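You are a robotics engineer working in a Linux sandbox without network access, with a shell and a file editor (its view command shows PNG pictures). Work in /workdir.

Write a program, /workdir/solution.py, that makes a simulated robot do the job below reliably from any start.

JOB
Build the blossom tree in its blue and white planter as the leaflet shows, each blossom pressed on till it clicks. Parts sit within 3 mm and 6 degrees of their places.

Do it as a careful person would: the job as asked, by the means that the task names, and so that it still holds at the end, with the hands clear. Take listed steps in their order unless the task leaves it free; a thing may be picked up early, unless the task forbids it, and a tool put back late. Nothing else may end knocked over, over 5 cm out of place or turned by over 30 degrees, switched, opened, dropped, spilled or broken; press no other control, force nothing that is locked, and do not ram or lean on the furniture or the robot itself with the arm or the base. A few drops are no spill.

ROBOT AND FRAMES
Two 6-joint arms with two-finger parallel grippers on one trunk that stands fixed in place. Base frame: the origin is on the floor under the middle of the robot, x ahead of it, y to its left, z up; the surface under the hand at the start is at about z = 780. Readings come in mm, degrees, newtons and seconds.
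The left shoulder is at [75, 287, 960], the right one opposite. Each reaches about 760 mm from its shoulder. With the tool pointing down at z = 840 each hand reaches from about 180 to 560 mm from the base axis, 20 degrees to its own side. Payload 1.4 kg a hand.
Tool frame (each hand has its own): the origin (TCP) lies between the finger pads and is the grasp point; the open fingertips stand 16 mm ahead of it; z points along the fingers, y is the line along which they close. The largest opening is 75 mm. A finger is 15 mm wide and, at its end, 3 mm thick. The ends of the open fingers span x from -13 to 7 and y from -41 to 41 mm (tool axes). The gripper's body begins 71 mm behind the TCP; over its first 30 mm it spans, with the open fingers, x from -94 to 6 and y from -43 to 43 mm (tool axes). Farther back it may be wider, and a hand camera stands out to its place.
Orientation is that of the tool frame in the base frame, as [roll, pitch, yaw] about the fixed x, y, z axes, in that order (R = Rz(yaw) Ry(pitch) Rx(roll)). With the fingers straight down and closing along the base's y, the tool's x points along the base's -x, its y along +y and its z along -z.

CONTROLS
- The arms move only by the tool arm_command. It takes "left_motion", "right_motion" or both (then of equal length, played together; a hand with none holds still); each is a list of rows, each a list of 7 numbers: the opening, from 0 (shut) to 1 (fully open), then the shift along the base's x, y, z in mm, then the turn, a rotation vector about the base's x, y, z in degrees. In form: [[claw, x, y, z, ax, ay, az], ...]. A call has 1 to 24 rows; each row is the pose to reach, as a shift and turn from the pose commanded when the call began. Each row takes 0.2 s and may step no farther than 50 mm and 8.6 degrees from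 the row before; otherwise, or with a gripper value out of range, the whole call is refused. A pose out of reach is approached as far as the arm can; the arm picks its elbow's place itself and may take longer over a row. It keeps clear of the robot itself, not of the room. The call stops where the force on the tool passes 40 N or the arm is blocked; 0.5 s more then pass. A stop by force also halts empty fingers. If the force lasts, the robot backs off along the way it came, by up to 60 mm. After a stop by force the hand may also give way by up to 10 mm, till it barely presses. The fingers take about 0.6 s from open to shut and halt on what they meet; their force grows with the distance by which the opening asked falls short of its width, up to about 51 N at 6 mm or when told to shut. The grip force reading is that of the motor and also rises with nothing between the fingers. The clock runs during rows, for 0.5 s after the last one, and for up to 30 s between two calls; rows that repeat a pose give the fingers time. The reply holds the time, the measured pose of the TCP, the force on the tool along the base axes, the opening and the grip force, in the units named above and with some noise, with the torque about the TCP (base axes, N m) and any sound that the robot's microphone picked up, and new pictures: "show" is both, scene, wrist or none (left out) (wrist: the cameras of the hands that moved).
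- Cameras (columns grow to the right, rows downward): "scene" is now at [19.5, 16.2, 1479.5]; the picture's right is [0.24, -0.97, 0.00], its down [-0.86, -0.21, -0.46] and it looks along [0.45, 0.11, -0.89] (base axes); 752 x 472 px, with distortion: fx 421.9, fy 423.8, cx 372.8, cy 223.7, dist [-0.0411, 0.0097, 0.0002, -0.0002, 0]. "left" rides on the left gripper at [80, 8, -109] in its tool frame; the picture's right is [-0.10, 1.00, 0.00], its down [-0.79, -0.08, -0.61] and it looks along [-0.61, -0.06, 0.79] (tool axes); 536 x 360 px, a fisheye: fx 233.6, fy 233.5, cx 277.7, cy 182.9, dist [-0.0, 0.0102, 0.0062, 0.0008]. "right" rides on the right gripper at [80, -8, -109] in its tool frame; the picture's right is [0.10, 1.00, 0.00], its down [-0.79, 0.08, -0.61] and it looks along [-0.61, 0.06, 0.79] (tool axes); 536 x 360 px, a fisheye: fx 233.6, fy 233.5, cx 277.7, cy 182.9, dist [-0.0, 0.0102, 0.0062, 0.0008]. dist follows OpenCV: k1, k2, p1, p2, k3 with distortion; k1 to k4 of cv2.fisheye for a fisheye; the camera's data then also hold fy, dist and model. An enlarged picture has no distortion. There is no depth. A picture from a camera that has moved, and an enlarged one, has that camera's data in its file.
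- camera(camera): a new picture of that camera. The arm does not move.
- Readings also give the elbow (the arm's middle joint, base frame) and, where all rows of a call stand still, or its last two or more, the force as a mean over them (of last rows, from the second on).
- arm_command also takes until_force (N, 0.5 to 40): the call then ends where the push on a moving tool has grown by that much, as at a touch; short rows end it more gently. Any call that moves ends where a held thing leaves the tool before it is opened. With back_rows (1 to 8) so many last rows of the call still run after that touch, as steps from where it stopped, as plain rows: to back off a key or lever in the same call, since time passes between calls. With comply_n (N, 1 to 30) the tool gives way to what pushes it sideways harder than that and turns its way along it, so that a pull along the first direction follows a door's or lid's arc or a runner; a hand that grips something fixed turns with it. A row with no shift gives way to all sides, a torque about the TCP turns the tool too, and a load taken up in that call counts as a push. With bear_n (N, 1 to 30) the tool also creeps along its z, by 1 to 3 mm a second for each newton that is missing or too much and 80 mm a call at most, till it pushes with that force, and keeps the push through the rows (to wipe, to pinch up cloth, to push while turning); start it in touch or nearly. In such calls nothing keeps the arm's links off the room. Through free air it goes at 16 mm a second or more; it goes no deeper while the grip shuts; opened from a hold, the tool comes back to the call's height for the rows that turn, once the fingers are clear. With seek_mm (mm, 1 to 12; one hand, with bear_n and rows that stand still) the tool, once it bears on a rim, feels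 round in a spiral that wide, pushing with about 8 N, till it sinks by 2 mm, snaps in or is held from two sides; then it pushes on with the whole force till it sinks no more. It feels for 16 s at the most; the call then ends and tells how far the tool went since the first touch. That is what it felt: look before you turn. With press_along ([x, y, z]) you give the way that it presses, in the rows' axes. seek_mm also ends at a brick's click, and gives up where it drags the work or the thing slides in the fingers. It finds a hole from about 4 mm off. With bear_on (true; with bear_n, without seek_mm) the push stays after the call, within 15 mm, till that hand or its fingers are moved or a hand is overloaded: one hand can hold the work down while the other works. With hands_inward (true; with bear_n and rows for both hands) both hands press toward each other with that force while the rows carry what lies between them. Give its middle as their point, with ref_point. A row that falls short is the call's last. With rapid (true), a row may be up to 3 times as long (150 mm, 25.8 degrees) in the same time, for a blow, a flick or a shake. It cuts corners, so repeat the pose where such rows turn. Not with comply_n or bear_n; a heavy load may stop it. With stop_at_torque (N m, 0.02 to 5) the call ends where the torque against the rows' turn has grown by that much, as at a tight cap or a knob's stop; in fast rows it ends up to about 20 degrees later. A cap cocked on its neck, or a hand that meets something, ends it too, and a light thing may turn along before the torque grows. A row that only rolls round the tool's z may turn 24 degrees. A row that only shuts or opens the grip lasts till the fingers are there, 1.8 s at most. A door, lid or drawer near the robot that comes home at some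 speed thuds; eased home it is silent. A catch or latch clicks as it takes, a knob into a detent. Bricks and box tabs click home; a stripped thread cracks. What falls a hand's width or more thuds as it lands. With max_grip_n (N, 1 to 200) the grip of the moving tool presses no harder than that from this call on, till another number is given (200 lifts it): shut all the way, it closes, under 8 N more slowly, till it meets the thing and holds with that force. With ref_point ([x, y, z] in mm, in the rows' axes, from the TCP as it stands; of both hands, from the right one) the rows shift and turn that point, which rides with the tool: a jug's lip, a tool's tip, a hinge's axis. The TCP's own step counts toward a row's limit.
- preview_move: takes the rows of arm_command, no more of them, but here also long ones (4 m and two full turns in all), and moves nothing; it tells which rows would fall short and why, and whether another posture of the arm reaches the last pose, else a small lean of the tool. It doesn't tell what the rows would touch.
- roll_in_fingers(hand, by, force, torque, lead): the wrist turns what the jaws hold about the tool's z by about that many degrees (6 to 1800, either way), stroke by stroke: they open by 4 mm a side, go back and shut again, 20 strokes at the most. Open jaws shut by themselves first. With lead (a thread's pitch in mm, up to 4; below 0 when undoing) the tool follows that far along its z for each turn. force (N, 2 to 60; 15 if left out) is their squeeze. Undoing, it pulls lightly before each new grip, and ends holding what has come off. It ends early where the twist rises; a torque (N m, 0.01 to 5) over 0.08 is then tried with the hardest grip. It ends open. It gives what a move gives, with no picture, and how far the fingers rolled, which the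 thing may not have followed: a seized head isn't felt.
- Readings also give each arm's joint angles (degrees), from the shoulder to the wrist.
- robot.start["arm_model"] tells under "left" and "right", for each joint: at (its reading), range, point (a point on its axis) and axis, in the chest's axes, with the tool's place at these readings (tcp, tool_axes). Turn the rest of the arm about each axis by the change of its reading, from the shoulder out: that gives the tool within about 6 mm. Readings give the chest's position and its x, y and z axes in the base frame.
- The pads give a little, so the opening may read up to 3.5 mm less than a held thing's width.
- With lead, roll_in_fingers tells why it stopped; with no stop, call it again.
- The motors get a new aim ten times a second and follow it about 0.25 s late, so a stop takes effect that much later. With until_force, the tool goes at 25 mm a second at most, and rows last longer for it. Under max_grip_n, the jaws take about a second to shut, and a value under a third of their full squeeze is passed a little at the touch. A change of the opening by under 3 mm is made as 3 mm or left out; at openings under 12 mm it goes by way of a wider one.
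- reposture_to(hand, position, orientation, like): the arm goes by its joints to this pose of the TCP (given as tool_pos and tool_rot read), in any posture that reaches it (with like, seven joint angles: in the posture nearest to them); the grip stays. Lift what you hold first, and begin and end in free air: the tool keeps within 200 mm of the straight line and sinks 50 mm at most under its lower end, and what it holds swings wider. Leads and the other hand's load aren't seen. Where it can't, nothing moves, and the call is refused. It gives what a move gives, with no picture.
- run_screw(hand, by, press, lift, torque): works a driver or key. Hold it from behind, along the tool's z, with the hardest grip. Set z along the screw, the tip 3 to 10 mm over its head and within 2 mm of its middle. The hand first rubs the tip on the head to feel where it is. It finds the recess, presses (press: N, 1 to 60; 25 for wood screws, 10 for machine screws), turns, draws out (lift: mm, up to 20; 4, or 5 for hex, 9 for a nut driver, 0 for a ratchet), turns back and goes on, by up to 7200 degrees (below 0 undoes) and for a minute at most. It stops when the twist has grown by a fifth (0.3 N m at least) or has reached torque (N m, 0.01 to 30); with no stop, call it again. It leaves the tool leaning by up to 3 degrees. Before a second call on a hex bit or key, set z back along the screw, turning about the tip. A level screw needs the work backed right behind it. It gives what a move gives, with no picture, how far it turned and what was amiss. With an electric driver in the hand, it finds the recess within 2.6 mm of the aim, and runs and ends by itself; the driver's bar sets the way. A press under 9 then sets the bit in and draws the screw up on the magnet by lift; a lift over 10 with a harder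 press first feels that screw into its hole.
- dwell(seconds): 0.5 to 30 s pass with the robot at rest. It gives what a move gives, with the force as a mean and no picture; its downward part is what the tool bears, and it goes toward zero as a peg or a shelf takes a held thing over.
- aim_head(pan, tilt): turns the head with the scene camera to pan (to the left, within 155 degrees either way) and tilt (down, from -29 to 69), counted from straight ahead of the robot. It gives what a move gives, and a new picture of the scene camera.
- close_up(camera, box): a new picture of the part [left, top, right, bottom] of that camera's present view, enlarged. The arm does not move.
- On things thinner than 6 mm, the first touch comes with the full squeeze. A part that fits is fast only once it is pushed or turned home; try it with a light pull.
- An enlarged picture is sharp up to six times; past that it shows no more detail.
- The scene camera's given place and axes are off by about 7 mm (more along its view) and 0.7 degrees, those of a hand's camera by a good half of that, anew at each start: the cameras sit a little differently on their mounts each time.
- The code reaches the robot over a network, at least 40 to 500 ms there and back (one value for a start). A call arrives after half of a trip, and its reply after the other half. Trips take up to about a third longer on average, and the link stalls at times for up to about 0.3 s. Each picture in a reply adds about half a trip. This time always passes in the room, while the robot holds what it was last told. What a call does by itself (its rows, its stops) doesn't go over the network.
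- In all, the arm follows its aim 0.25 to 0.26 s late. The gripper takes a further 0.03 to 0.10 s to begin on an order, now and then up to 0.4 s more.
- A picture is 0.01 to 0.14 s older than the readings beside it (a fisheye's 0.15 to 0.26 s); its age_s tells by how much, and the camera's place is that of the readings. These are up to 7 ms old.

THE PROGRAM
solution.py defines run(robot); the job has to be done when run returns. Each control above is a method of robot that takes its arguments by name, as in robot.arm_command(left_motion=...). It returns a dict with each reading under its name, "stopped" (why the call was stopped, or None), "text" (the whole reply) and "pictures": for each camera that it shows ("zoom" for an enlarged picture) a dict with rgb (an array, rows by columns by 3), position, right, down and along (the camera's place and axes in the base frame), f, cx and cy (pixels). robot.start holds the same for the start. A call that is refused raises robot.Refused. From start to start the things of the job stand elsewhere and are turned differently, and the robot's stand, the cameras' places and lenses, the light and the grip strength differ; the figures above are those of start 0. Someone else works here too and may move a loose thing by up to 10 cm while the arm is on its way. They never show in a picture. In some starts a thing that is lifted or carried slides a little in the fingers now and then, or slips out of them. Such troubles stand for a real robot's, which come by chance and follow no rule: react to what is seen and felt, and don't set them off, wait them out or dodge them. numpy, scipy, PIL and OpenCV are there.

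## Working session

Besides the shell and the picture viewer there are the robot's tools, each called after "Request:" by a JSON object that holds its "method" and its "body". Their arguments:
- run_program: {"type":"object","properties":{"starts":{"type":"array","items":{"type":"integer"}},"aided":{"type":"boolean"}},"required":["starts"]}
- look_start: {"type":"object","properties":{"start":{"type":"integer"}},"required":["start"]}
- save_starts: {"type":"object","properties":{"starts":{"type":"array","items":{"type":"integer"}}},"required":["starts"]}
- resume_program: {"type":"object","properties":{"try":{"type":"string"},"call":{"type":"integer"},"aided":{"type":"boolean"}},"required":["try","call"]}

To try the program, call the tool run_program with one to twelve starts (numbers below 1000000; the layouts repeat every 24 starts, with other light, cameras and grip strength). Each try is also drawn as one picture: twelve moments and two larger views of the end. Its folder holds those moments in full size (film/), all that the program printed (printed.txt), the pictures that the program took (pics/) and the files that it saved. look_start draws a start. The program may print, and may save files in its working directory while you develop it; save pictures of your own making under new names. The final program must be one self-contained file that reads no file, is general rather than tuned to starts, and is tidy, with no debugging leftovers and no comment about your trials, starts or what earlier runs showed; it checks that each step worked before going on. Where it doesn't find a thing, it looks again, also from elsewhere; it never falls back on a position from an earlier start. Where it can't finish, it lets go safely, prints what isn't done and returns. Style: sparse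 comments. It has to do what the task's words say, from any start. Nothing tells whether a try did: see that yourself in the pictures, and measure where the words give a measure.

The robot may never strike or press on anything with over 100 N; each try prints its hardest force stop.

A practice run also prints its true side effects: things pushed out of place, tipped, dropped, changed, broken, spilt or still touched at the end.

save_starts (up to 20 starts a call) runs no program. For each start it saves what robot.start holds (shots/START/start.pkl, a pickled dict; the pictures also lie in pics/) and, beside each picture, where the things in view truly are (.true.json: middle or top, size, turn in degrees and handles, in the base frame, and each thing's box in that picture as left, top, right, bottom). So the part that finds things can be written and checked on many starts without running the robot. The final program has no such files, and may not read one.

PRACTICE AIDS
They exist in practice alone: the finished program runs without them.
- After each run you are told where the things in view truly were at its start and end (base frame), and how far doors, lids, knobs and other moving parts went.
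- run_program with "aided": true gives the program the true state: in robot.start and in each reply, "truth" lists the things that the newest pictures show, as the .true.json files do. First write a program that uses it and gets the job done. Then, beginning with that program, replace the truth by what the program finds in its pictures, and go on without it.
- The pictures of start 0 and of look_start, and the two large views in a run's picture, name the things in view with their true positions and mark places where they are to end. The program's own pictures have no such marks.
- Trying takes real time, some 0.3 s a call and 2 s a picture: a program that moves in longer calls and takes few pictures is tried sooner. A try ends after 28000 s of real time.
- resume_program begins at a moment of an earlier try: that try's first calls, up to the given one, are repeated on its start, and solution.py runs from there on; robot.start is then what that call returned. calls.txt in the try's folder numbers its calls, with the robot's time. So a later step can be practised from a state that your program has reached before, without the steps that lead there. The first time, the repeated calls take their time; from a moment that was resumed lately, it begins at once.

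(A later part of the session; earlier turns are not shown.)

```bash
cd /workdir/dev; cat src/i_job*
```

```text
# ---------------------------------------------------------------- handling parts

def centred(part):
    """The part's pose if it stood straight in its seat, in the middle of its play."""
    if part.parent is None:
        return part.pose
    pivot = (part.shape.low[2] + DEPTH[part.shape] / 2) * UP
    return part.parent.pose @ frame(about(UP, yaw_of(part.local)), apply(part.local, pivot) - pivot)


class Worker:
    """Takes parts and puts them into seats, checking each move in the pictures."""

    def __init__(self, robot):
        self.rig = Rig(robot)
        self.belief, self.planner, self.finder = self.rig.belief, Planner(self.rig), Finder(self.rig)
        self.lost, self.clicked, self.clearings = [], [], []
        self.spotter = self.aimed = None

    def miss(self, *things):
        self.lost += [thing for thing in things if thing not in self.lost]

    def travel(self, hand, q):
        self.rig.swing(hand, *self.planner.route(hand, q))

    def park(self, hand):
        if hand is self.spotter:
            self.spotter = None
        if np.abs(hand.q - PARK).max() > 5:
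            self.travel(hand, PARK)

    def jolt(self, thing, spread):
        """Allows for the thing having been moved by about the spread, as far as its seat lets it."""
        swing = min(2.0, 70 / thing.shape.radius)
        if thing.parent is None:
            lean = 0.2 if tilt_of(thing.pose) < 3 else 1
            self.belief.loosen(thing, spread * vec(1, 1, 0.2, lean, lean, swing))
        elif isinstance(thing.parent, Tool):
            self.belief.loosen(thing, spread * vec(0.7, 0.7, 0.7, 2, 2, 2))
        else:
            self.belief.loosen(thing, min(spread, 2) * vec(0.3, 0.3, 0.5, 1.3 * swing, 1.3 * swing, swing))
            if thing.root.shape is RACK or spread > 2:
                self.jolt(thing.parent, spread)

    def watch(self, hand, point, radius, *needed, guesses=()):
        """Looks at what lies around the point. The guesses are other poses that the first needed thing may have."""
        rig = self.rig
        things = [t for t in rig.things if t.slot and norm(t.middle - point) < 1.5 * radius + t.shape.radius]
        spots = np.vstack([apply(t.pose, t.shape.skin[::8]) for t in needed])
        cameras = [hand.camera] + [self.spotter.camera] if self.spotter else [hand.camera]
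        if share_seen(rig.head.pose[:3, 3], spots[norm(spots - point) < 45], hand.bodies) > (0.7 if self.spotter else 0.4):
            cameras.append(rig.head)
        views = [view for view in (rig.zoom(camera, point, radius) for camera in cameras) if view]
        for thing in things:
            self.belief.loosen(thing, [0.1] * 6 if thing.parent else [0.1, 0.1, 0.02, 0.02, 0.02, 0.1])
        first = needed[0]
        if first is hand.held:
            guesses = [frame(about(Y, angle), (0, 0, 6)) @ shift(0, 0, -6) @ first.local for angle in (-12, 12, -25, 25, -40, 40)]
        saved, best = self.belief.save(), (-9, None, None)
        for spread, penalty, local in [(0, 0, first.local), (1.5, 0.05, first.local), (4, 0.1, first.local)] + [(2, 0.15, g) for g in guesses]:
            if best[1] and (min(best[1]) > (0.85 if spread < 2 else 0.75) or (spread == 2 and best[1][0] > 0.75)):
                break
            self.belief.restore(saved)
            first.local = local
            for thing in needed:
                self.jolt(thing, spread)
            support = self.belief.fit(views, things + ([] if hand.held else hand.fingers), rig.scene)
            support = [max((value for other, value in support.items() if other is thing
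                            or (thing.shape is PLANTER and other.rides_on(thing))), default=0) for thing in needed]
            if sum(support) - penalty > best[0]:
                best = sum(support) - penalty, support, self.belief.save()
        self.belief.restore(best[2])
        missing = [thing for thing, support in zip(needed, best[1]) if support < GOOD]
        if missing:
            self.miss(*missing)
            raise Trouble(f'the {missing[0].name} is not where it was expected')

    def reach(self, plan, base, *needed):
        """Brings the open jaws to the plan's grip on the base, looking twice on the way."""
        rig, hand, part = self.rig, plan.hand, needed[0]

        def grasp(distance=0):
            return backed((centred(base) if base is part else base.pose) @ plan.grip.pose, distance)

        def come(distance):
            rig.approach(hand, grasp(distance), grasp()[:3, 3], -15 * grasp()[:3, 2])
            return apply(inv(grasp(distance)), hand.pose[:3, 3])

        self.park(rig.other(hand))
        self.aimed, hand.opening = (hand, grasp()), min(plan.grip.width + GAPE, OPEN)
        self.travel(hand, hand.posture(grasp(HOVER if hand.arm.room(hand.posture(grasp(HOVER))) > 2 else RETREAT)))
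        self.watch(hand, part.middle, part.shape.radius + 50, *needed)
        come(24)
        self.watch(hand, part.middle, part.shape.radius + 30, *needed)
        for attempt in range(8):
            miss = come(0)
            say('grasp err', miss)
            if norm(miss * (1, 1, 0.6)) < 1.3 + 0.2 * attempt:
                return
        raise Trouble(f'the {hand.side} hand does not get to the {part.name}')

    def grip(self, part, plan, force=30):
        rig, hand = self.rig, plan.hand
        self.reach(plan, part, part)
        rig.jaws(hand, 0, max_grip_n=force)
        say('width', hand.width, plan.grip.width)
        if not max(plan.grip.width - 5.5, 1) < hand.width < plan.grip.width + 4.5:
            self.jolt(part, 3)
            raise Trouble(f'the {hand.side} hand missed the {part.name}')
        self.belief.attach(part, hand.tool)
        hand.held = part
        self.jolt(part, 1.5)

    def take(self, part, plan):
        """Grips and lifts the part. Where its peg binds and the base comes along, it is put back."""
        rig, hand, source = self.rig, plan.hand, Seat(part.parent, part.local)
        self.grip(part, plan)
        self.watch(hand, part.middle, part.shape.radius + 25, part)
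        if source.parent is None and part.shape in (PLATE, BLOSSOM) and part.pose[2, 3] < TABLE + 4:
            self.clearings += [apply(part.pose, (x, 0, 0))[:2] for x in ((0, -50, 50) if part.shape is PLATE else (0,))]
        low, high = hand.pose, moved(hand.pose, (DEPTH[part.shape] + LIFT) * UP)
        rig.slide(hand, high, pace=6)
        say('lifted', hand.force, hand.width, 'burden %.1f' % hand.burden(hand.posture(high), part.pose[:3, 3]))
        if source.parent and hand.burden(hand.posture(high), part.pose[:3, 3]) > 2.3:
            rig.slide(hand, low, pace=4)
            if hand.pose[2, 3] < low[2, 3] + 6:
                self.jolt(source.parent, 4)
                self.release(hand, source)
                raise Trouble(f'the {part.name} binds')
            rig.slide(hand, high, pace=6)
        self.jolt(part, 1)
        self.watch(hand, part.middle, part.shape.radius + 25, part)

    def release(self, hand, seat):
        rig, part = self.rig, hand.held
        self.belief.attach(part, seat.parent)
        hand.held = None
        rig.jaws(hand, hand.width + GAPE - 2)
        rig.slide(hand, backed(hand.pose, RETREAT))
        for thing in filter(None, (part, seat.parent)):
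            self.jolt(thing, 1.5)
        self.watch(hand, part.middle, part.shape.radius + 50, part, guesses=[seat.local])
        say('left', gap(part.local, seat.local))

    def lay(self, hand, seat):
        """Puts what the hand holds on the table."""
        part = hand.held
        self.travel(hand, hand.posture(moved(seat.pose, LIFT * UP) @ inv(part.local)))
        self.jolt(part, 0.5)
        self.watch(hand, part.middle, part.shape.radius + 25, part)
        self.rig.slide(hand, seat.pose @ inv(part.local), pace=3)
        self.release(hand, seat)

    def post_spotter(self, hand, seat):
        """Has the other hand look on where the head sees too little."""
        other = self.rig.other(hand)
        insight = self.planner.insight(self.rig.head.pose[:3, 3], hand, seat)
        say('head insight', round(insight, 2))
        if insight < 0.5:
            for q in itertools.islice(self.planner.viewpoints(hand, seat), 3):
                with contextlib.suppress(Trouble):
                    self.travel(other, q)
                    self.spotter = other
                    say('spotter', q, round(self.planner.insight(other.camera.pose[:3, 3], hand, seat), 2))
                    return

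    def insert(self, hand, seat):
        """Lines the held part up over its seat, dips it in with the shoulder alone and slides it home."""
        rig, part, base = self.rig, hand.held, seat.parent
        depth, end = DEPTH[part.shape], part.shape.low * UP
        play = 1.0 if part.shape is BLOSSOM else 0.5

        def above(height):
            return moved(seat.pose, height * seat.pose[:3, 2]) @ inv(part.local)

        def tip():
            return apply(part.pose, end)

        def miss():
            """The tip's place from the middle of the seat's mouth."""
            return apply(inv(seat.pose), tip()) - end - depth * UP

        def arc():
            """The tip's way for a degree of the shoulder."""
            return hand.arm.twists(hand.q, tip())[:3, 1]

        def landing():
            way = seat.pose[:3, :3].T @ arc()
            return (miss() - way * miss()[2] / way[2])[:2]

        def look(spread=0.0):
            self.jolt(part, spread)
            self.jolt(base, spread)
            self.watch(hand, (part.middle + seat.pose[:3, 3]) / 2, max(part.shape.radius + 25, 60), part, base)

        def hover(height):
            rig.approach(hand, moved(above(depth), arc() * height / arc()[2]), tip(), 15 * UP)

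        def dip(by):
            goal = hand.q + np.eye(6)[1] * by / -arc()[2]
            rig.follow(hand, np.linspace(hand.q, goal, 6)[1:])

        def line_up():
            for attempt in range(16):
                hover(4.5)
                limit = play + 0.03 * attempt
                a = landing()
                if attempt % 5 == 0 or (norm(landing()) < limit and 1.5 < miss()[2] < 8):
                    look()
                say('hover', a, landing(), miss()[2].round(1))
                if norm(landing()) < 1.25 * limit and 1.5 < miss()[2] < 8:
                    return

        def sink():
            for side in (0, 1, 2, 3):
                if side:
                    rig.push(hand, tip(), about(UP, 120 * side) @ unit(seat.pose[:3, 3] - tip()) * (2, 2, 0) - 2 * UP)
                rig.slide(hand, above(-1), pace=3)
                rig.relax(hand)
                look(0.5)
                say('sunk', gap(part.pose, seat.pose), hand.force)
                if miss()[2] < 2 - depth:
                    return True
            rig.slide(hand, above(depth + 8), pace=4)
            return False

        self.travel(hand, hand.posture(above(depth + LIFT)))
        look(0.4)
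        self.post_spotter(hand, seat)
        hover(12)
        look()
        for _ in range(5):
            line_up()
            dip(miss()[2] + 6)
            say('PECK', miss(), hand.force)
            look(0.5)
            say('seen', miss(), gap(part.pose, seat.pose)[3:])
            if miss()[2] > -2.5:
                dip(-10)
            elif part.shape is BLOSSOM or sink():
                return
            look(0.5)
        raise Trouble(f'the {part.name} does not go into its place')

    def press(self, hand, forces):
        """Pushes the held blossom down, harder each time, till it clicks."""
        rig, clicks = self.rig, self.rig.clicks
        for force in forces:
            if rig.clicks == clicks:
                rig.push(hand, hand.held.pose[:3, 3], -force * UP)
                say('press', force, hand.force)
        rig.relax(hand)

    def pinch(self, blossom, plan):
        """Squeezes the blossom and its twig together, so that the loose branch bears no load."""
        rig, hand, branch, clicks = self.rig, plan.hand, blossom.parent, self.rig.clicks
        say('PINCH', hand.side, round(plan.cost, 1), plan.grip.width, plan.grip.pose[:3, 2], plan.grip.pose[:3, 0])
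        self.reach(plan, branch, blossom, branch)
        for force in (12, 20, 32):
            if rig.clicks == clicks:
                rig.jaws(hand, 0, max_grip_n=force)
                say('squeezed', force, hand.width, hand.force)
        if rig.clicks > clicks:
            self.clicked.append(blossom)
        rig.jaws(hand, plan.grip.width + GAPE)
        rig.slide(hand, backed(hand.pose, RETREAT))
        self.jolt(blossom, 1)
        self.jolt(branch, 1)
        self.watch(hand, blossom.middle, 70, blossom, branch)
        say('left', gap(blossom.local, plan.seat.local))

    def set_down(self, hand):
        """Lets go of what the hand holds low over a free place, however it lies in the fingers."""
        rig, part = self.rig, hand.held
        others = [thing for thing in rig.things if not thing.rides_on(part)]
        hanging = max(16, apply(part.local, part.shape.points)[:, 2].max())
        for place, yaw in itertools.product(self.clearings, (0, 45, -45, 90, -90)):
            pose = frame(about(UP, yaw) @ about(Y, 180), (*place, TABLE + hanging + 4))
            if (np.isfinite(strain(hand, pose) + self.planner.crowding(hand, pose, LIFT, hand.width + GAPE, others))
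                    and self.planner.has_room(part, Seat(None, pose @ part.local), others)):
                self.park(rig.other(hand))
                self.travel(hand, hand.posture(moved(pose, LIFT * UP)))
                rig.slide(hand, pose, pace=4)
                self.let_go(hand)
                rig.slide(hand, backed(hand.pose, RETREAT))
                return
        raise Trouble(f'there is no free place for the {part.name}')

    def let_go(self, hand):
        part, hand.held = hand.held, None
        self.belief.attach(part, None)
        if part not in self.lost:
            self.lost.append(part)
        self.rig.jaws(hand, hand.width + GAPE)

    def withdraw(self, hand):
        """Gets the hand clear after a trouble, and notes if it has lost what it held."""
        rig = self.rig
        if np.abs(hand.q - PARK).max() < 5 and not hand.held:
            return
        rig.relax(hand)
        if hand.held and hand.width < 1:
            self.let_go(hand)
        elif not hand.held and hand.opening == 0:
            rig.jaws(hand, hand.width + GAPE)
        tight = self.planner.room_around(hand) < 20
        if tight and hand.held:
            rig.slide(hand, moved(hand.pose, (DEPTH[hand.held.shape] + 10) * UP), pace=5)
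        elif tight:
            rig.slide(hand, backed(hand.pose, RETREAT), pace=6)
        rig.anchor(hand)


# ---------------------------------------------------------------- the job

class Step:
    """One part to be fitted: the parts that would do, their right seats, and seats that allow a new grip."""

    def __init__(self, name, parts, base, at, yaws=(0,), spare=()):
        self.name, self.parts, self.base = name, parts, base
        self.goals = [Seat(base, frame(about(UP, yaw), at)) for yaw in yaws]
        self.stops = [Seat(base, frame(about(UP, yaw), place), STOP_COST) for place in spare for yaw in (0, 90, 180, 270)]
        self.tries, self.part = 0, None

    def holds(self, part, slack=1.0):
        """Whether the part sits in one of the right seats."""
        if part.parent is not self.base:
            return False
        off = np.array([gap(part.local, goal.local) for goal in self.goals])
        turned = tilt_of(part.local) if part.shape is BLOSSOM else norm(off[:, 3:]).min()
        return norm(off[0, :3]) < 2.8 * slack and turned < 5.8 * slack


STOP_COST = 2.0
TRIES = 10


class Job(Worker):
    def __init__(self, robot):
        super().__init__(robot)
        self.planter, self.rack = Body(shape=PLANTER, name='planter'), Body(shape=RACK, name='rack')
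        plate, trunk, envelope, long, short = (Body(shape=shape, name=name) for shape, name in (
            (PLATE, 'moss plate'), (TRUNK, 'trunk'), (ENVELOPE, 'envelope'), (LONG, 'long branch'), (SHORT, 'short branch')))
        self.racked = [trunk, envelope, long, short]
        self.blossoms = [Body(shape=BLOSSOM, name='blossom') for _ in range(6)]
        foot, sockets = HOLE + (SOIL + MOSS + 1.3) * UP, [at + UP for at in SOCKETS]
        self.steps = [
            Step(plate.name, [plate], self.planter, SOIL * UP),
            Step(trunk.name, [trunk], self.planter, foot, spare=[foot]),
            Step(envelope.name, [envelope], self.planter, SLOT + (SOIL + MOSS - DEPTH[ENVELOPE]) * UP, (0, 180)),
            Step(long.name, [long], trunk, sockets[0], spare=sockets),
            Step(short.name, [short], trunk, sockets[1], spare=sockets[1:])]
        pins = [(long, LONG_PINS[1]), (short, SHORT_PINS[1]), (long, LONG_PINS[0]), (short, SHORT_PINS[0]),
                (trunk, TRUNK_PINS[0]), (trunk, TRUNK_PINS[1])]
        self.steps += [Step(f'blossom on the {base.name}', self.blossoms, base, at + 0.3 * UP, range(0, 360, 72))
                       for base, at in pins]

    def survey(self):
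        rig, finder = self.rig, self.finder
        for hand in rig.hands:
            rig.swing(hand, hand.q - (0, 14, 0, 0, 0, 0), PARK)
            rig.anchor(hand)
            rig.look([hand.camera], hand.pose[:3, 3], 65, hand.fingers)
        wanted, stand = [self.planter, *self.steps[0].parts, self.racked[0], *self.blossoms], False
        for lookout in LOOKOUTS:
            if wanted or not stand:
                whole = rig.aim_head(*lookout)
                stand = stand or finder.locate_stand(whole)
                wanted = [thing for thing in wanted if not finder.locate(thing, rig.head, whole)]
        say('survey', stand, [t.name for t in wanted])
        self.lost += wanted
        rig.aim_head(*LOOKOUTS[0])
        trunk = self.racked[0]
        if trunk in wanted or tilt_of(trunk.pose) > 15:
            self.lost += self.racked[1:]
            return
        finder.settle(self.rack, frame(about(UP, yaw_of(trunk.pose)), trunk.pose[:3, 3] * (1, 1, 0) + TABLE * UP)
                      @ inv(shift(*ON_RACK[TRUNK], 0)))
        rig.things += [self.rack] + self.racked[1:]
        for thing in self.racked:
            finder.seat(thing, Seat(self.rack, shift(*ON_RACK[thing.shape], RACK_TOP)))
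        rig.look([rig.head], apply(self.rack.pose, (10, 0, 60)), 140, self.racked)
        say(compare(rig))

    def search(self, thing):
        """Finds a lost thing again: in the hand, moved with its base, in a seat, or lying anywhere."""
        rig, finder = self.rig, self.finder
        for hand in rig.hands:
            self.park(hand)
            if hand.held is thing:
                with contextlib.suppress(Trouble):
                    return self.watch(hand, hand.pose[:3, 3], 1.5 * thing.shape.radius + 30, thing)
                self.set_down(hand)
                self.park(hand)
        if thing in rig.things and thing.root.shape in (PLANTER, RACK) and thing in finder.track(thing.root, rig.head):
            return
        seats = [seat for step in self.steps if thing in step.parts and step.base in rig.things and not self.occupant(step, thing)
                 for seat in step.goals[:1] + step.stops if norm(seat.pose[:3, 3] - thing.pose[:3, 3]) < 50]
        if thing in rig.things and finder.recognise(thing, seats, rig.head):
            return
        for lookout in LOOKOUTS:
            if finder.locate(thing, rig.head, rig.aim_head(*lookout)):
                if lookout != LOOKOUTS[0]:
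                    rig.aim_head(*LOOKOUTS[0])
                return
        rig.aim_head(*LOOKOUTS[0])
        raise Trouble(f'the {thing.name} is nowhere to be seen')

    def occupant(self, step, but=None):
        return next((part for part in step.parts if part is not but and step.holds(part, 2.5)), None)

    def done(self, step):
        return step.part is not None and step.holds(step.part, 1.7)

    def table_stops(self, part, places):
        rests = ways_to_lie(part.shape) if part.shape is not BLOSSOM else ways_to_lie(BLOSSOM)[:1]
        rests = [(rest, 0.5) for rest in rests if part.shape is not PLATE] + [(np.eye(4), 0)] * (part.shape in (PLATE, ENVELOPE, BLOSSOM))
        if part.shape is BLOSSOM and tilt_of(part.pose) > 120:
            rests += [(frame(about(Y, -90), (0, 0, height)), height / 10) for height in (35, 45, 55, 65)]
        return [Seat(None, frame(about(UP, yaw), (*place, TABLE)) @ moved(rest, -apply(rest, part.shape.middle) * (1, 1, 0)), STOP_COST + cost)
                for place in places for rest, cost in rests for yaw in range(0, 360, 30)]

    def choose(self, step):
        """The part to take for the step, and the plan for it."""
        loose = [part for part in step.parts if part in self.rig.things and not any(other.part is part for other in self.steps)]
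        loose = [part for part in loose if isinstance(part.parent, Tool) or part.parent is step.base] or loose
        best = None
        for stops in (lambda part: [], lambda part: step.stops + self.table_stops(part, self.clearings[:5] + [part.middle[:2]] * (part.parent is None))):
            for part in loose:
                plan = self.planner.choose(part, step.goals, stops(part))
                if plan and (best is None or plan.cost < best[1].cost):
                    best = part, plan
            if best and best[1].cost < 4.5:
                break
        if best is None:
            raise Trouble(f'there is no way to grip the {step.parts[0].name}')
        return best

    def hemmed_in(self):
        """The loose blossoms that will be hard to take once the tree stands."""
        things, ghosts = self.rig.things, {self.planter: self.planter}
        loose = [blossom for blossom in self.blossoms if blossom in things and blossom.parent is None]
        for step in self.steps:
            ghosts[step if len(step.parts) > 1 else step.parts[0]] = Body(step.goals[0].local, ghosts[step.base], step.parts[0].shape)
        self.rig.things = things + list(ghosts.values())
        ease = [self.planner.ease(blossom) for blossom in loose]
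        self.rig.things = things
        return [blossom for blossom, cost in zip(loose, ease) if cost > 0.9 and self.planner.ease(blossom) < cost - 0.4]

    def clear_away(self, blossom):
        plan = self.planner.choose(blossom, self.table_stops(blossom, self.clearings[:3]))
        if plan:
            say('CLEAR', blossom.middle, plan.hand.side, round(plan.cost, 1))
            self.take(blossom, plan)
            self.lay(plan.hand, plan.seat)

    def advance(self, step):
        """Brings a part of the step one move nearer to its place."""
        rig, step.part = self.rig, None
        part = self.occupant(step)
        if part and part.shape is not BLOSSOM and step.holds(part) or part in self.clicked:
            step.part = part
            return
        if part and part.shape is BLOSSOM and (plan := self.pinch_plan(step)):
            return self.pinch(part, plan)
        part, plan = self.choose(step)
        hand, seat = plan.hand, plan.seat
        say('PLAN', part.name, hand.side, round(plan.cost, 1), round(plan.grip.width), plan.grip.pose[:3, 3], plan.grip.pose[:3, 2], 'goal' if seat in step.goals else 'STOP')
        if hand.held is not part:
            self.take(part, plan)
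        if seat.parent is None:
            return self.lay(hand, seat)
        clicks = rig.clicks
        self.insert(hand, seat)
        if part.shape is BLOSSOM:
            forces = (2.5,) if self.pinch_plan(step) else (6, 10, 15, 21, 28) if step.base.shape is TRUNK else (5, 8, 11, 15)
            if rig.clicks == clicks:
                self.press(hand, forces)
            if rig.clicks > clicks:
                self.clicked.append(part)
        self.release(hand, seat)

    def pinch_plan(self, step):
        return step.base.shape is not TRUNK and self.planner.pinch(step.goals[0])

    def inspect(self):
        """With the hands clear, checks that every fitted part is still in its place."""
        for hand in self.rig.hands:
            self.park(hand)
        seen = self.finder.track(self.planter, self.rig.head)
        say('INSPECT', [t.name for t in seen])
        say(*[f'{step.part.name} {gap(step.part.local, step.goals[0].local)}\n' for step in self.steps])

    def attempt(self, action, *arguments):
        """Finds what was lost, then acts; after a trouble the hands get clear."""
        mark(self)
        try:
            while self.lost:
                self.search(self.lost[0])
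                say('FOUND', self.lost[0].name, compare(self.rig, self.lost[:1]))
                self.lost.pop(0)
            action(*arguments)
        except Trouble as trouble:
            say('TROUBLE', trouble)
            for hand in self.rig.hands:
                with contextlib.suppress(Trouble):
                    self.withdraw(hand)

    def build(self):
        if not self.rig.things:
            self.survey()
        for step in self.steps:
            while not self.done(step):
                if step is self.steps[1] and not step.tries:
                    for blossom in self.hemmed_in():
                        self.attempt(self.clear_away, blossom)
                step.tries += 1
                if step.tries > TRIES:
                    raise Trouble(f'the {step.name} could not be fitted')
                self.attempt(self.advance, step)
        self.inspect()


def run(robot):
    job = Job(robot)
    try:
        job.build()
    except Trouble as trouble:
        print('Not done:', trouble)
```

```bash
cd /workdir/dev; cat src/a_geom.py src/b_parts.py
```

```text
"""Builds the blossom tree: plate, trunk, envelope, two branches and six blossoms.

Every part has a model. Their poses and the errors of the arms and cameras are kept in one belief that is fitted
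to the pictures, and each move is planned from that belief. Lengths are in mm, angles in degrees.
"""
import contextlib
import functools
import itertools

import cv2
import numpy as np
from scipy.spatial import ConvexHull
from scipy.spatial.transform import Rotation

TABLE = 780.0
X, Y, UP = np.eye(3)


# ---------------------------------------------------------------- geometry

def vec(*values):
    return np.array(values, float)


def norm(v):
    return np.linalg.norm(v, axis=-1)


def dot(u, v):
    return (u * v).sum(-1)


def unit(v):
    return v / np.maximum(norm(v), 1e-12)[..., None]


def turn(rotvec):
    rotvec = np.asarray(rotvec, float)
    matrices = Rotation.from_rotvec(np.radians(rotvec).reshape(-1, 3)).as_matrix()
    return matrices.reshape(rotvec.shape + (3,))


def turn_of(R):
    return np.degrees(Rotation.from_matrix(R.reshape(-1, 3, 3)).as_rotvec()).reshape(R.shape[:-1])


def about(axis, angle):
    return turn(np.asarray(angle, float)[..., None] * axis)


def angle_about(axis, u, v):
    return np.degrees(np.arctan2(dot(axis, np.cross(u, v)), dot(u, v) - dot(u, axis) * dot(v, axis)))


def rotate(R, v):
    return (R @ v[..., None])[..., 0]


def frame(R=np.eye(3), p=(0, 0, 0)):
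    p = np.asarray(p, float)
    T = np.zeros(np.broadcast_shapes(R.shape[:-2], p.shape[:-1]) + (4, 4))
    T[..., :3, :3], T[..., :3, 3], T[..., 3, 3] = R, p, 1
    return T


def shift(x, y, z):
    return frame(p=(x, y, z))


def spin(angle):
    return frame(about(UP, angle))


def inv(T):
    back = np.swapaxes(T[..., :3, :3], -1, -2)
    return frame(back, -rotate(back, T[..., :3, 3]))


def apply(T, points):
    return np.asarray(points, float) @ np.swapaxes(T[..., :3, :3], -1, -2) + (T[..., None, :3, 3] if T.ndim > 2 else T[:3, 3])


def moved(T, by):
    return frame(T[..., :3, :3], T[..., :3, 3] + by)


def gap(A, B):
    """The shift and the turn, in base axes, that take pose B to pose A."""
    turned = turn_of(A[..., :3, :3] @ np.swapaxes(B[..., :3, :3], -1, -2))
    return np.concatenate([A[..., :3, 3] - B[..., :3, 3], turned], -1)


def yaw_of(T):
    return np.degrees(np.arctan2(T[..., 1, 0], T[..., 0, 0]))


def tilt_of(T):
    return np.degrees(np.arccos(np.clip(T[..., 2, 2], -1, 1)))


def wrap(angle):
    return (angle + 180) % 360 - 180


def ramp(x, low, high):
    return np.clip((x - low) / (high - low), 0, 1)


def square_to(axis):
    return unit(np.cross(axis, Y if abs(axis[1]) < 0.95 else X))


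def box(low, high):
    return np.array([[x, y, z] for x in (low[0], high[0]) for y in (low[1], high[1])
                     for z in (low[2], high[2])], float)


def ring(centre, radius, axis=UP, sides=12):
    return centre + radius * about(axis, np.arange(sides) * 360 / sides) @ square_to(axis)


def lathe(x, y, profile, sides=12):
    return np.vstack([ring(vec(x, y, z), r, sides=sides) for z, r in profile])


def egg(radii):
    levels = np.radians([-75, -45, -20, 0, 20, 45, 75])
    return lathe(0, 0, zip(np.sin(levels), np.cos(levels)), 14) * radii


def limb(*nodes):
    """Convex pieces of a tube through nodes (x, y, z, radius)."""
    nodes = np.asarray(nodes, float)
    along = unit(np.diff(nodes[:, :3], axis=0))
    axes = unit(np.vstack([along[:1], along[1:] + along[:-1], along[-1:]]))
    rings = [ring(node[:3], node[3], axis) for node, axis in zip(nodes, axes)]
    return [np.vstack(pair) for pair in zip(rings, rings[1:])]


class Shape:
    """A union of convex pieces, given as lists by colour; plain pieces hide and block but are not looked for."""

    def __init__(self, grain=5.0, accuracy=0.2, margin=0.0, **pieces):
        self.accuracy, self.margin = accuracy, margin
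        self.colours = np.array([colour for colour, group in pieces.items() for _ in group])
        pieces = [piece for group in pieces.values() for piece in group]
        self.points = np.vstack(pieces)
        self.first = np.cumsum([0] + [len(p) for p in pieces])
        self.low, self.high = self.points.min(0), self.points.max(0)
        self.middle, self.radius = (self.low + self.high) / 2, norm(self.high - self.low) / 2
        self.centres = np.array([(p.min(0) + p.max(0)) / 2 for p in pieces])
        self.radii = np.array([norm(p - c).max() for p, c in zip(pieces, self.centres)])
        hulls = [ConvexHull(p) for p in pieces]
        faces = [np.unique(hull.equations.round(5), axis=0) for hull in hulls]
        most = max(map(len, faces))
        self.planes = np.array([f[np.arange(most) % len(f)] for f in faces])
        skin = [self.points]
        for hull, radius in zip(hulls, self.radii):
            n = int(2 * radius / grain) + 1
            mix = np.array([(i, j, n - i - j) for i in range(n + 1) for j in range(n + 1 - i)]) / n
            skin.append((mix @ hull.points[hull.simplices]).reshape(-1, 3))
        skin = np.vstack(skin)
        skin = skin[np.argsort(-norm(skin - self.middle))]
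        self.skin = skin[np.unique(np.floor(skin / grain), axis=0, return_index=True)[1]]

    def hits(self, origin, directions):
        """Distance along each ray to each piece; inf where it misses or is as near as a camera's own housing."""
        to = self.centres - origin
        ahead = directions @ to.T
        ray, piece = np.nonzero(dot(to, to) - ahead ** 2 < self.radii ** 2)
        planes = self.planes[piece]
        slope = np.einsum('ijk,ik->ij', planes[..., :3], directions[ray])
        t = -(planes[..., :3] @ origin + planes[..., 3]) / np.where(np.abs(slope) < 1e-9, 1e-9, slope)
        enter = np.where(slope < 0, t, -np.inf).max(1)
        leave = np.where(slope >= 0, t, np.inf).min(1)
        out = np.full(ahead.shape, np.inf)
        met = (enter < leave) & (enter > 35)
        out[ray[met], piece[met]] = enter[met]
        return out

    def distance(self, points, far):
        """The least distance from the points to the shape, at most far and negative inside."""
        points = points[((points > self.low - far) & (points < self.high + far)).all(1)]
        for centre, radius, planes in zip(self.centres, self.radii, self.planes):
            near = points[norm(points - centre) < radius + max(far, 0)]
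            if len(near):
                far = min(far, (near @ planes[:, :3].T + planes[:, 3]).max(1).min())
        return far


# ---------------------------------------------------------------- models of the parts and of the gripper

def twig_ends(pins):
    return [lathe(x, y, [(z - 7.1, 3.0), (z - 3.0, 5.2), (z, 5.2)]) for x, y, z in pins]


def pin_pieces(pins):
    return [lathe(x, y, [(z, 2.0), (z + 5.2, 2.0), (z + 6.7, 1.6), (z + 7.7, 0.7)]) for x, y, z in pins]


def socket_piece(x, y, z):
    return np.vstack([box((-7.6, -7.6, -16.6), (7.6, 7.6, 0)), box((-5, -5, -23.7), (5, 5, -16.6))]) + (x, y, z)


def branch_shape(main, twig, pins):
    stub = lathe(0, 0, [(0, 7.6), (16.5, 6.9)])
    return Shape(brown=[stub] + limb(*main) + limb(*twig) + twig_ends(pins), gold=pin_pieces(pins),
                 plain=[box((-4, -4, -BRANCH_PEG), (4, 4, 0))])


def finger_shape(side):
    sections = [(16, -1.9, 3.4, 0.2, 2.1, 0.5, 0.4, 1, 1), (13, -6.1, 7, 0, 3.6, 1.1, 1.4, 1.9, 2),
                (0, -18.3, 6.3, 0.1, 6, 3, 1.4, 3.4, 4.6), (-18, -35.1, 6.1, 1.3, 11.6, 3.7, 1.9, 4.1, 8.6),
                (-40, -58.4, 5.1, 2.4, 21.8, 5.8, 1.7, 8, 18.2), (-62, -61, 6.1, 3.2, 29.1, 5, 3.1, 20, 23.6)]
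    rings = [np.array([[x0, y0, z], [x1, y0, z], [x0 + c0, y1, z], [x1 - c1, y1, z], [x0, y0 + e0, z], [x1, y0 + e1, z]])
             for z, x0, x1, y0, y1, c0, c1, e0, e1 in sections]
    pieces = [np.vstack(pair) * (1, side, 1) for pair in zip(rings, rings[1:])]
    return Shape(5.0, 0.6, black=pieces[:-1], plain=[pieces[-1], box((-96, 4, -66), (-55, 35, -41)) * (1, side, 1)])


SOIL, RIM, MOSS = 46.0, 52.0, 8.0
TRUNK_PEG, BRANCH_PEG, PIN = 28.0, 15.5, 7.7
RACK_TOP, BOARD_TOP = 38.0, 8.0
HOLE, SLOT, STONE = vec(-25, 0, 0), vec(42, -27, 0), vec(14.8, 9.4, 0)
SOCKETS = [vec(-46, 0, 55.5), vec(64, 0, 83.8)]
TRUNK_PINS = [vec(-18, 0, 122.2), vec(28, 0, 140.2)]
LONG_PINS = [vec(-72, 0, 36), vec(-26, -20, 48)]
SHORT_PINS = [vec(48.2, 3.8, 34), vec(8.2, -32.2, 33.8)]
STEM = [(0.7, 0, 10, 12.6), (-2.9, 0, 28.2, 11.5), (7.4, 0, 53.7, 9.7), (20, 0, 80.6, 7.7), (19.1, 0, 108, 5.9),
        (28.2, 0, 134.7, 3.9)]
LONG_LIMB = [(3.8, 0, 11.4, 6.1), (-22.1, 0, 24.1, 5.2), (-48.9, 3.8, 22.3, 4.3), (-72.1, -0.3, 30.2, 3.5)]
SHORT_LIMB = [(-4.1, -0.5, 11.5, 6.3), (24.6, 4, 21.2, 4.7), (48.3, 3.8, 28.1, 3.5)]
LONG_TWIG = [(-21.8, 1.4, 23.2, 5.3), (-24.2, -12, 31, 3.5), (-26, -20.1, 42.3, 3)]
SHORT_TWIG = [(2.5, 0.1, 13.4, 4.4), (6.2, -17.9, 18.7, 3.8), (8.3, -32.3, 27.7, 3)]

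PLANTER = Shape(
    8.0,
    blue=[box((*low, RIM - 4.8), (*high, RIM)) for low, high in (
        ((-77, -52), (77, -42.6)), ((-77, 42.6), (77, 52)), ((-77, -52), (-67.3, 52)), ((67.3, -52), (77, 52)))],
    plain=[box((-75, -50, 0), (75, 50, SOIL - 1))])
PLATE = Shape(
    8.0,
    green=[box((*low, 0), (*high, MOSS)) for low, high in (
        ((-66, -41), (-33.5, 41)), ((-16.5, -22.8), (66, 41)), ((-66, 8.5), (66, 41)), ((-66, -41), (26.3, -8.5)),
        ((-66, -41), (66, -31.2)), ((57.7, -41), (66, 41)), ((-66, -22.8), (66, -8.5)))],
    grey=[lathe(*STONE[:2], [(MOSS, 12.5), (20, 13.2), (31, 12.6), (37, 10), (41, 4)])])
TRUNK = Shape(
    brown=[lathe(0, 0, [(0, 18.1), (13.3, 13.1)])] + limb(*STEM)
    + limb((21.6, 0, 93.5, 5.1), (-3.9, 0, 103.3, 3.8), (-18, 0, 116.5, 3))
    + limb((-4.8, 0, 22.2, 7.9), (-27.1, 0, 26.4, 6.7), (-46.1, 0, 33.1, 5.5))
    + limb((8.9, 0, 52, 6.9), (37.1, 0, 54.4, 6.3), (64.5, 0, 61.3, 5.5))
    + [socket_piece(*at) for at in SOCKETS] + twig_ends(TRUNK_PINS),
    gold=pin_pieces(TRUNK_PINS), plain=[box((-7, -7, -TRUNK_PEG), (7, 7, 0))])
ENVELOPE = Shape(red=[box((-14, -2.5, 0), (14, 2.5, 56))])
LONG = branch_shape(LONG_LIMB, LONG_TWIG, LONG_PINS)
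SHORT = branch_shape(SHORT_LIMB, SHORT_TWIG, SHORT_PINS)
BLOSSOM = Shape(
    4.0,
    yellow=list(apply(spin(72 * np.arange(5)) @ frame(about(Y, -7.7), (9.25, 0, 15.5)), egg((7.37, 6.95, 3.84)))),
    orange=[egg((4.05, 4.05, 3.2)) + (0, 0, 17.6)], green=[lathe(0, 0, [(0, 5.64), (14, 7.37)])])
RACK = Shape(50.0, plain=[box((-130, -100, 0), (130, 100, 8)), box((-52, 33, 0), (127, 77, RACK_TOP)),
                          box((-57, -67, 0), (62, -23, RACK_TOP)), box((80, 41, 0), (120, 69, 48))])
STAND = Shape(100.0, margin=6.0,
              white=[np.vstack([box((-210, -97, 0), (210, -92, 3)), box((-210, 42, 262), (210, 47, 265))])],
              plain=[np.vstack([box((-210, -92, 0), (210, 97, 1)), box((-210, 45, 260), (210, 97, 262))])])
BACKDROP = Shape(300.0, plain=[box((0, -900, 0), (400, 900, 72))])

DEPTH = {PLATE: RIM - SOIL, TRUNK: TRUNK_PEG, ENVELOPE: 16.0, LONG: BRANCH_PEG, SHORT: BRANCH_PEG, BLOSSOM: PIN}

FINGERS = [finger_shape(1), finger_shape(-1)]
PALM = Shape(12.0, plain=[box((-94, -46, -90), (7, 46, -61)), lathe(-44, 0, [(-200, 30), (-88, 30)]),
                          box((-94, -20, -114), (-60, 20, -85)), box((70, -21, -131), (98, 21, -101))]
             + limb((-20, 0, -120, 10), (80, 0, -117, 12)))
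```

```bash
cd /workdir/dev; cat src/f_rig.py src/d_arm.py
```

```text
# ---------------------------------------------------------------- hands, cameras and plain moves

OPEN = 75.0
POOR = 0.4
LEADS = np.array([[-0.5, 0.26, -0.43, -0.72, -0.74, -0.67], [0.5, 0.23, 0.75, 0.57, 0.74, 0.62]])
LEADS_BY_LEVER = np.array([[0, -4.4, -2.5, -4.2, 0, 0], [0, 2.2, 0, 4.7, 0, 0]])
RUN_UP = vec(0.7, 1.4, 1.5, 1.8, 1.8, 1.5)
STIFFNESS = vec(80, 80, 80, 10, 10, 10)
PARK = vec(-20, -20, 100, 50, 90, 0)


class Trouble(Exception):
    """A step did not work."""


def paced(start, end, rows):
    """Evenly eased steps from start (left out) to end."""
    part = (1 - np.cos(np.pi * np.arange(1, rows + 1) / rows)) / 2
    return start + part[:, None] * (end - start)


class Camera(Body):
    """A camera on its mount; lens is its whole picture, for aiming enlargements."""

    def __init__(self, name, picture, parent, mount_as_read):
        super().__init__(inv(mount_as_read) @ camera_pose(picture), parent, name=name)
        self.nominal, self.mount_as_read = self.local, mount_as_read
        self.lens = self.view(picture)

    def view(self, picture):
        return View(picture, self, self.mount_as_read @ self.nominal)


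class Hand:
    def __init__(self, start, side, belief):
        self.side, self.belief, self.arm = side, belief, Arm(start, side)
        self.tool = belief.add(Tool(self.arm), [1.5] * 6 + [Tool.SLACK] * 6)
        self.fingers = [Body(parent=self.tool, shape=shape, name='finger') for shape in FINGERS]
        self.palm = Body(parent=self.tool, shape=PALM)
        self.limbs = [Body(shape=Shape(30.0, plain=limb((*a, 48), (*b, 48))))
                      for a, b in zip(self.arm.points[1:4], self.arm.points[2:5])]
        self.held = self.camera = None
        self.read(start)
        self.camera = Camera(side, start['pictures'][side], self.tool, self.arm.tool(self.q))
        belief.add(self.camera, [3, 3, 3, 0.3, 0.3, 0.3])
        self.aim, self.opening = self.q, self.width
        self.sense, self.learnt, self.trust = np.zeros(6), np.zeros((2, 6)), np.zeros((2, 6))

    def read(self, reply):
        """Takes in the readings; the finer tool position sharpens the rounded joint angles."""
        q = np.array(reply[self.side + '_joint angles'])[JOINTS]
        place = self.arm.tool(q)[:3, 3]
        rows = self.arm.twists(q, place)[:3]
        self.q = q + rows.T @ np.linalg.solve(rows @ rows.T + 1.5 * np.eye(3), reply[self.side + '_tool_pos'] - place)
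        self.width = reply[self.side + '_gripper_width']
        self.force = np.array(reply[self.side + '_wrist_force'])
        self.belief.drive(self.tool, self.q)
        for finger, sign in zip(self.fingers, (1, -1)):
            finger.local = shift(0, sign * self.width / 2, 0)
        for body, link in zip(self.limbs, self.arm.links(self.q)[1:]):
            body.local = link
        if self.camera:
            self.camera.mount_as_read = self.arm.tool(self.q)

    @property
    def pose(self):
        return self.tool.pose

    @property
    def bodies(self):
        return self.fingers + [self.palm] + self.limbs

    def posture(self, pose):
        """The readings at which the tool truly has this pose."""
        return self.arm.solve(pose) - self.tool.offset

    def reached(self, q):
        return self.arm.tool(q + self.tool.offset)

    def levers(self, q, point):
        """Torque (N m) on each joint for a newton along each base axis at the point."""
        return np.degrees(self.arm.twists(q, point)[:3].T) / 1000

    def lead(self, q, sense):
        """How far the aim must lie ahead of each joint, for friction and weight, as it runs in the sense or rests."""
        lever = np.abs(self.levers(q, apply(self.arm.tool(q), (-30, 0, -100)))[:, 2])
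        back, forth = LEADS + LEADS_BY_LEVER * lever + self.learnt
        return (back + forth) / 2 + sense * (forth - back) / 2

    def learn(self, goal):
        """Corrects the leads by how far the joints ended from the goal of a steady run."""
        used = (self.sense > 0).astype(int), np.arange(6)
        self.learnt[used] -= 0.45 * np.clip(self.q - goal, -1.2, 1.2) / (1 + self.trust[used])
        self.trust[used] = np.minimum(self.trust[used] + 0.5, 1)

    def burden(self, goal, point):
        """The weight at the point that would keep the joints as far from the goal as they are."""
        give = np.degrees(self.levers(self.q, point)[:, 2] / STIFFNESS)
        return (goal - self.q) @ give / (give @ give)


class Rig:
    """The robot, the belief and the known things around."""

    def __init__(self, robot):
        self.robot, self.belief, self.things, self.clicks = robot, Belief(), [], 0
        start = robot.start
        self.hands = [Hand(start, side, self.belief) for side in ('left', 'right')]
        neck = camera_pose(start['pictures']['scene'])
        self.head = Camera('scene', start['pictures']['scene'], Body(neck), neck)
        self.belief.add(self.head, [6, 6, 8, 0.6, 0.6, 0.6])

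    @property
    def scene(self):
        return self.things + [body for hand in self.hands for body in hand.bodies]

    def other(self, hand):
        return self.hands[hand is self.hands[0]]

    def call(self, name, **arguments):
        try:
            reply = getattr(self.robot, name)(**arguments)
        except self.robot.Refused as refusal:
            raise Trouble(f'{name} was refused: {refusal}') from None
        self.clicks += 'snap' in str(reply.get('heard'))
        if 'left_tool_pos' in reply:
            for hand in self.hands:
                hand.read(reply)
        return reply

    def aim_head(self, pan, tilt):
        picture = self.call('aim_head', pan=pan, tilt=tilt)['pictures']['scene']
        self.head.parent.local = self.head.mount_as_read = camera_pose(picture)
        self.belief.loosen(self.head, [0.5, 0.5, 0.5, 0.1, 0.1, 0.1])
        self.head.lens = self.head.view(picture)
        return self.head.lens

    def glance(self, camera):
        return camera.view(self.call('camera', camera=camera.name)['pictures'][camera.name])

    def zoom(self, camera, point, radius):
        """An enlarged picture of a ball around the point, or None where that is out of view."""
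        lens = camera.lens
        uv = lens.project(point)
        if not lens.inside(uv, 5):
            return None
        half = np.clip(lens.f[1] * np.arctan(radius / norm(point - lens.pose[:3, 3])), lens.size[1] / 12, 165)
        half = half * (np.ones(2) if lens.fisheye else lens.size / lens.size[1])
        uv = np.clip(uv, half, lens.size - half)
        reply = self.call('close_up', camera=camera.name, box=np.r_[uv - half, uv + half].round(1).tolist())
        return camera.view(reply['pictures']['zoom'])

    def look(self, cameras, point, radius, things):
        views = [view for view in (self.zoom(camera, point, radius) for camera in cameras) if view]
        return self.belief.fit(views, things, self.scene)

    def play(self, hand, aims, **options):
        """Sends the arm's aim through these postures, in steps that a row allows."""
        path = [hand.aim]
        for aim in aims:
            step = gap(hand.arm.tool(aim), hand.arm.tool(path[-1]))
            count = int(max(norm(step[:3]) / 42, norm(step[3:]) / 7.5)) + 1
            path.extend(np.linspace(path[-1], aim, count + 1)[1:])
        for first in range(1, len(path), 24):
            part = np.array(path[first:first + 24])
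            rows = np.c_[np.full(len(part), hand.opening / OPEN), gap(hand.arm.tool(part), hand.arm.tool(hand.aim))]
            reply = self.call('arm_command', **{hand.side + '_motion': rows.round(4).tolist()}, **options)
            hand.aim = part[-1]
            if reply['stopped']:
                hand.aim, hand.sense = hand.q, np.zeros(6)
                raise Trouble(f'the {hand.side} arm stopped: {reply["stopped"]}')

    def anchor(self, hand):
        """Sets the arm's aim anew, in free air."""
        pose = hand.arm.tool(hand.q)
        self.call('reposture_to', hand=hand.side, position=pose[:3, 3].tolist(), like=np.insert(hand.q, 2, 0).tolist(),
                  orientation=Rotation.from_matrix(pose[:3, :3]).as_euler('xyz', degrees=True).tolist())
        hand.aim, hand.sense = hand.arm.solve(pose), np.zeros(6)

    def follow(self, hand, path):
        """Moves through postures, each joint's aim leading it."""
        if not np.isfinite(path).all():
            raise Trouble(f'the {hand.side} arm cannot reach that far')
        kept = np.exp(-np.abs(path[-1] - hand.q).max() / 15)
        hand.learnt, hand.trust = hand.learnt * (0.25 + 0.75 * kept), hand.trust * kept
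        senses, moving = [], np.abs(path - hand.q).max(0) > 0.05
        for step in np.diff(np.vstack([hand.q, path]), axis=0):
            hand.sense = np.where(np.abs(step) > 0.01, np.sign(step), hand.sense)
            senses.append(hand.sense * moving)
        aims = path + hand.lead(path[-1], np.array(senses))
        self.play(hand, [*aims, aims[-1], aims[-1], path[-1] + hand.lead(path[-1], 0)])

    def swing(self, hand, *postures, pace=35):
        """Moves by the joints through the postures, at about pace mm a row."""
        path = [hand.q]
        for q in postures:
            step = gap(hand.arm.tool(q), hand.arm.tool(path[-1]))
            length = max(norm(step[:3]), 6 * norm(step[3:]), 5 * np.abs(q - path[-1]).max())
            path.extend(paced(path[-1], q, int(1.3 * length / pace) + 3))
        self.follow(hand, np.array(path[1:]))

    def slide(self, hand, pose, pace=12):
        """Moves the tool along a straight line."""
        start, step = hand.pose, gap(pose, hand.pose)
        steps = paced(0, step, int(1.3 * max(norm(step[:3]), 6 * norm(step[3:])) / pace) + 3)
        self.follow(hand, hand.posture(frame(turn(steps[:, 3:]) @ start[:3, :3], start[:3, 3] + steps[:, :3])))

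    def approach(self, hand, pose, point, away):
        """Comes to the pose from about the point's shift away, so that every joint ends a steady run, as it can be repeated."""
        goal = hand.posture(pose)
        if not np.isfinite(goal).all():
            raise Trouble(f'the {hand.side} arm cannot reach that far')
        runs = np.stack(np.meshgrid(*[[-1.7, -1, 1, 1.7]] * 6), -1).reshape(-1, 6) * RUN_UP
        shifts = runs @ hand.arm.twists(goal, point)[:3].T
        along = shifts @ unit(away)
        cost = 3 * norm(shifts - along[:, None] * unit(away)) + np.abs(along - norm(away)) + norm(runs)
        run = runs[np.argmin(cost + 30 * (runs[:, 1] > 0) + 2 * (runs * hand.sense > 0).sum(1))]
        back = paced(hand.q, goal + run, int(np.abs((goal + run - hand.q) / RUN_UP).max() / 1.5) + 3)
        self.follow(hand, np.vstack([back, back[-1:], np.linspace(goal + run, goal, 8)[1:]]))
        hand.learn(goal)

    def push(self, hand, point, force):
        """Pushes with the force at the point, from where the arm stands."""
        strained = np.degrees(hand.levers(hand.q, point) @ force / STIFFNESS)
        hand.sense, share = np.sign(strained), vec(0.4, 0.7, 1, 1, 1)[:, None]
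        self.play(hand, hand.q + share * strained + hand.lead(hand.q, 0.7 * share * np.clip(strained, -1, 1)))

    def relax(self, hand):
        self.play(hand, [hand.q + hand.lead(hand.q, 0)] * 2)

    def jaws(self, hand, opening, **options):
        hand.opening = float(np.clip(opening, 0, OPEN))
        self.play(hand, [hand.aim] * 3, **options)


# ---------------------------------------------------------------- arm geometry

JOINTS = [0, 1, 3, 4, 5, 6]


class Arm:
    """Kinematics of one arm. Postures and poses may come in stacks."""

    def __init__(self, start, side):
        model = start['arm_model'][side]
        chest = frame(np.array(start['chest axes'], float).T, start['chest position'])
        self.at = np.array(model['at'])[JOINTS]
        self.low, self.high = np.array(model['range'])[JOINTS].T
        self.points = apply(chest, np.array(model['point'])[JOINTS])
        self.axes = unit(np.array(model['axis'])[JOINTS] @ chest[:3, :3].T)
        self.home = frame(turn(turn_of(chest[:3, :3] @ np.array(model['tool_axes']).T)), apply(chest, model['tcp']))

    def links(self, q):
        """How each link has moved from the model's posture."""
        R = about(self.axes, q - self.at)
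        T = frame(R, self.points - rotate(R, self.points))
        for i in range(1, 6):
            T[..., i, :, :] = T[..., i - 1, :, :] @ T[..., i, :, :]
        return T

    def tool(self, q):
        return self.links(q)[..., 5, :, :] @ self.home

    def pivots(self, q):
        T = self.links(q)
        return rotate(T[..., :3, :3], self.points) + T[..., :3, 3]

    def twists(self, q, point):
        """Shift of the point (mm) and turn (radians) for a degree of each joint."""
        axes = np.radians(rotate(self.links(q)[:, :3, :3], self.axes))
        return np.vstack([np.cross(axes, point - self.pivots(q)).T, axes.T])

    def solve(self, pose):
        """The elbow-up posture for a tool pose; nan where it is too far."""
        p, a = self.points, self.axes
        side = a[1]
        wrist = p[5] + a[5] * dot(p[4] - p[5], a[5])
        motion = pose @ inv(self.home)
        target = rotate(motion[..., :3, :3], wrist) + motion[..., :3, 3] - p[0]
        swing = angle_about(a[0], wrist - p[0], target)
        back = about(a[0], -swing)
        R = back @ motion[..., :3, :3]
        pointing = R @ a[5]
        lean = np.degrees(np.arcsin(np.clip(pointing @ side, -1, 1)) - np.arcsin(a[5] @ side))
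        lean = lean * np.sign(np.cross(a[4], a[5]) @ side)
        pitch = angle_about(side, about(a[4], lean) @ a[5], pointing)
        roll = angle_about(a[5], side, about(a[4], -lean) @ about(side, -pitch) @ R @ side)
        reach = rotate(back, target) + p[0] - about(side, pitch) @ (wrist - p[3]) - p[1]
        upper, fore = p[2] - p[1], p[3] - p[2]
        cosine = (norm(reach) ** 2 - upper @ upper - fore @ fore) / (2 * norm(upper) * norm(fore))
        elbow = np.degrees(np.arccos(np.clip(cosine, -1, 1))) - angle_about(side, upper, fore)
        shoulder = angle_about(side, upper + about(side, elbow) @ fore, reach)
        q = wrap(self.at + np.stack([swing, shoulder, elbow, pitch - shoulder - elbow, lean, roll], -1))
        return np.where(np.abs(cosine)[..., None] < 1, q, np.nan)

    def room(self, q):
        """Degrees left to the nearest joint limit; the elbow counts as at its limit when nearly straight."""
        low = np.maximum(self.low, [-180, -180, 16, -180, 15, -180])
        high = np.minimum(self.high, [180, 180, 180, 180, 165, 180])
        return np.nan_to_num(np.minimum(q - low, high - q), nan=-99).min(-1)
```

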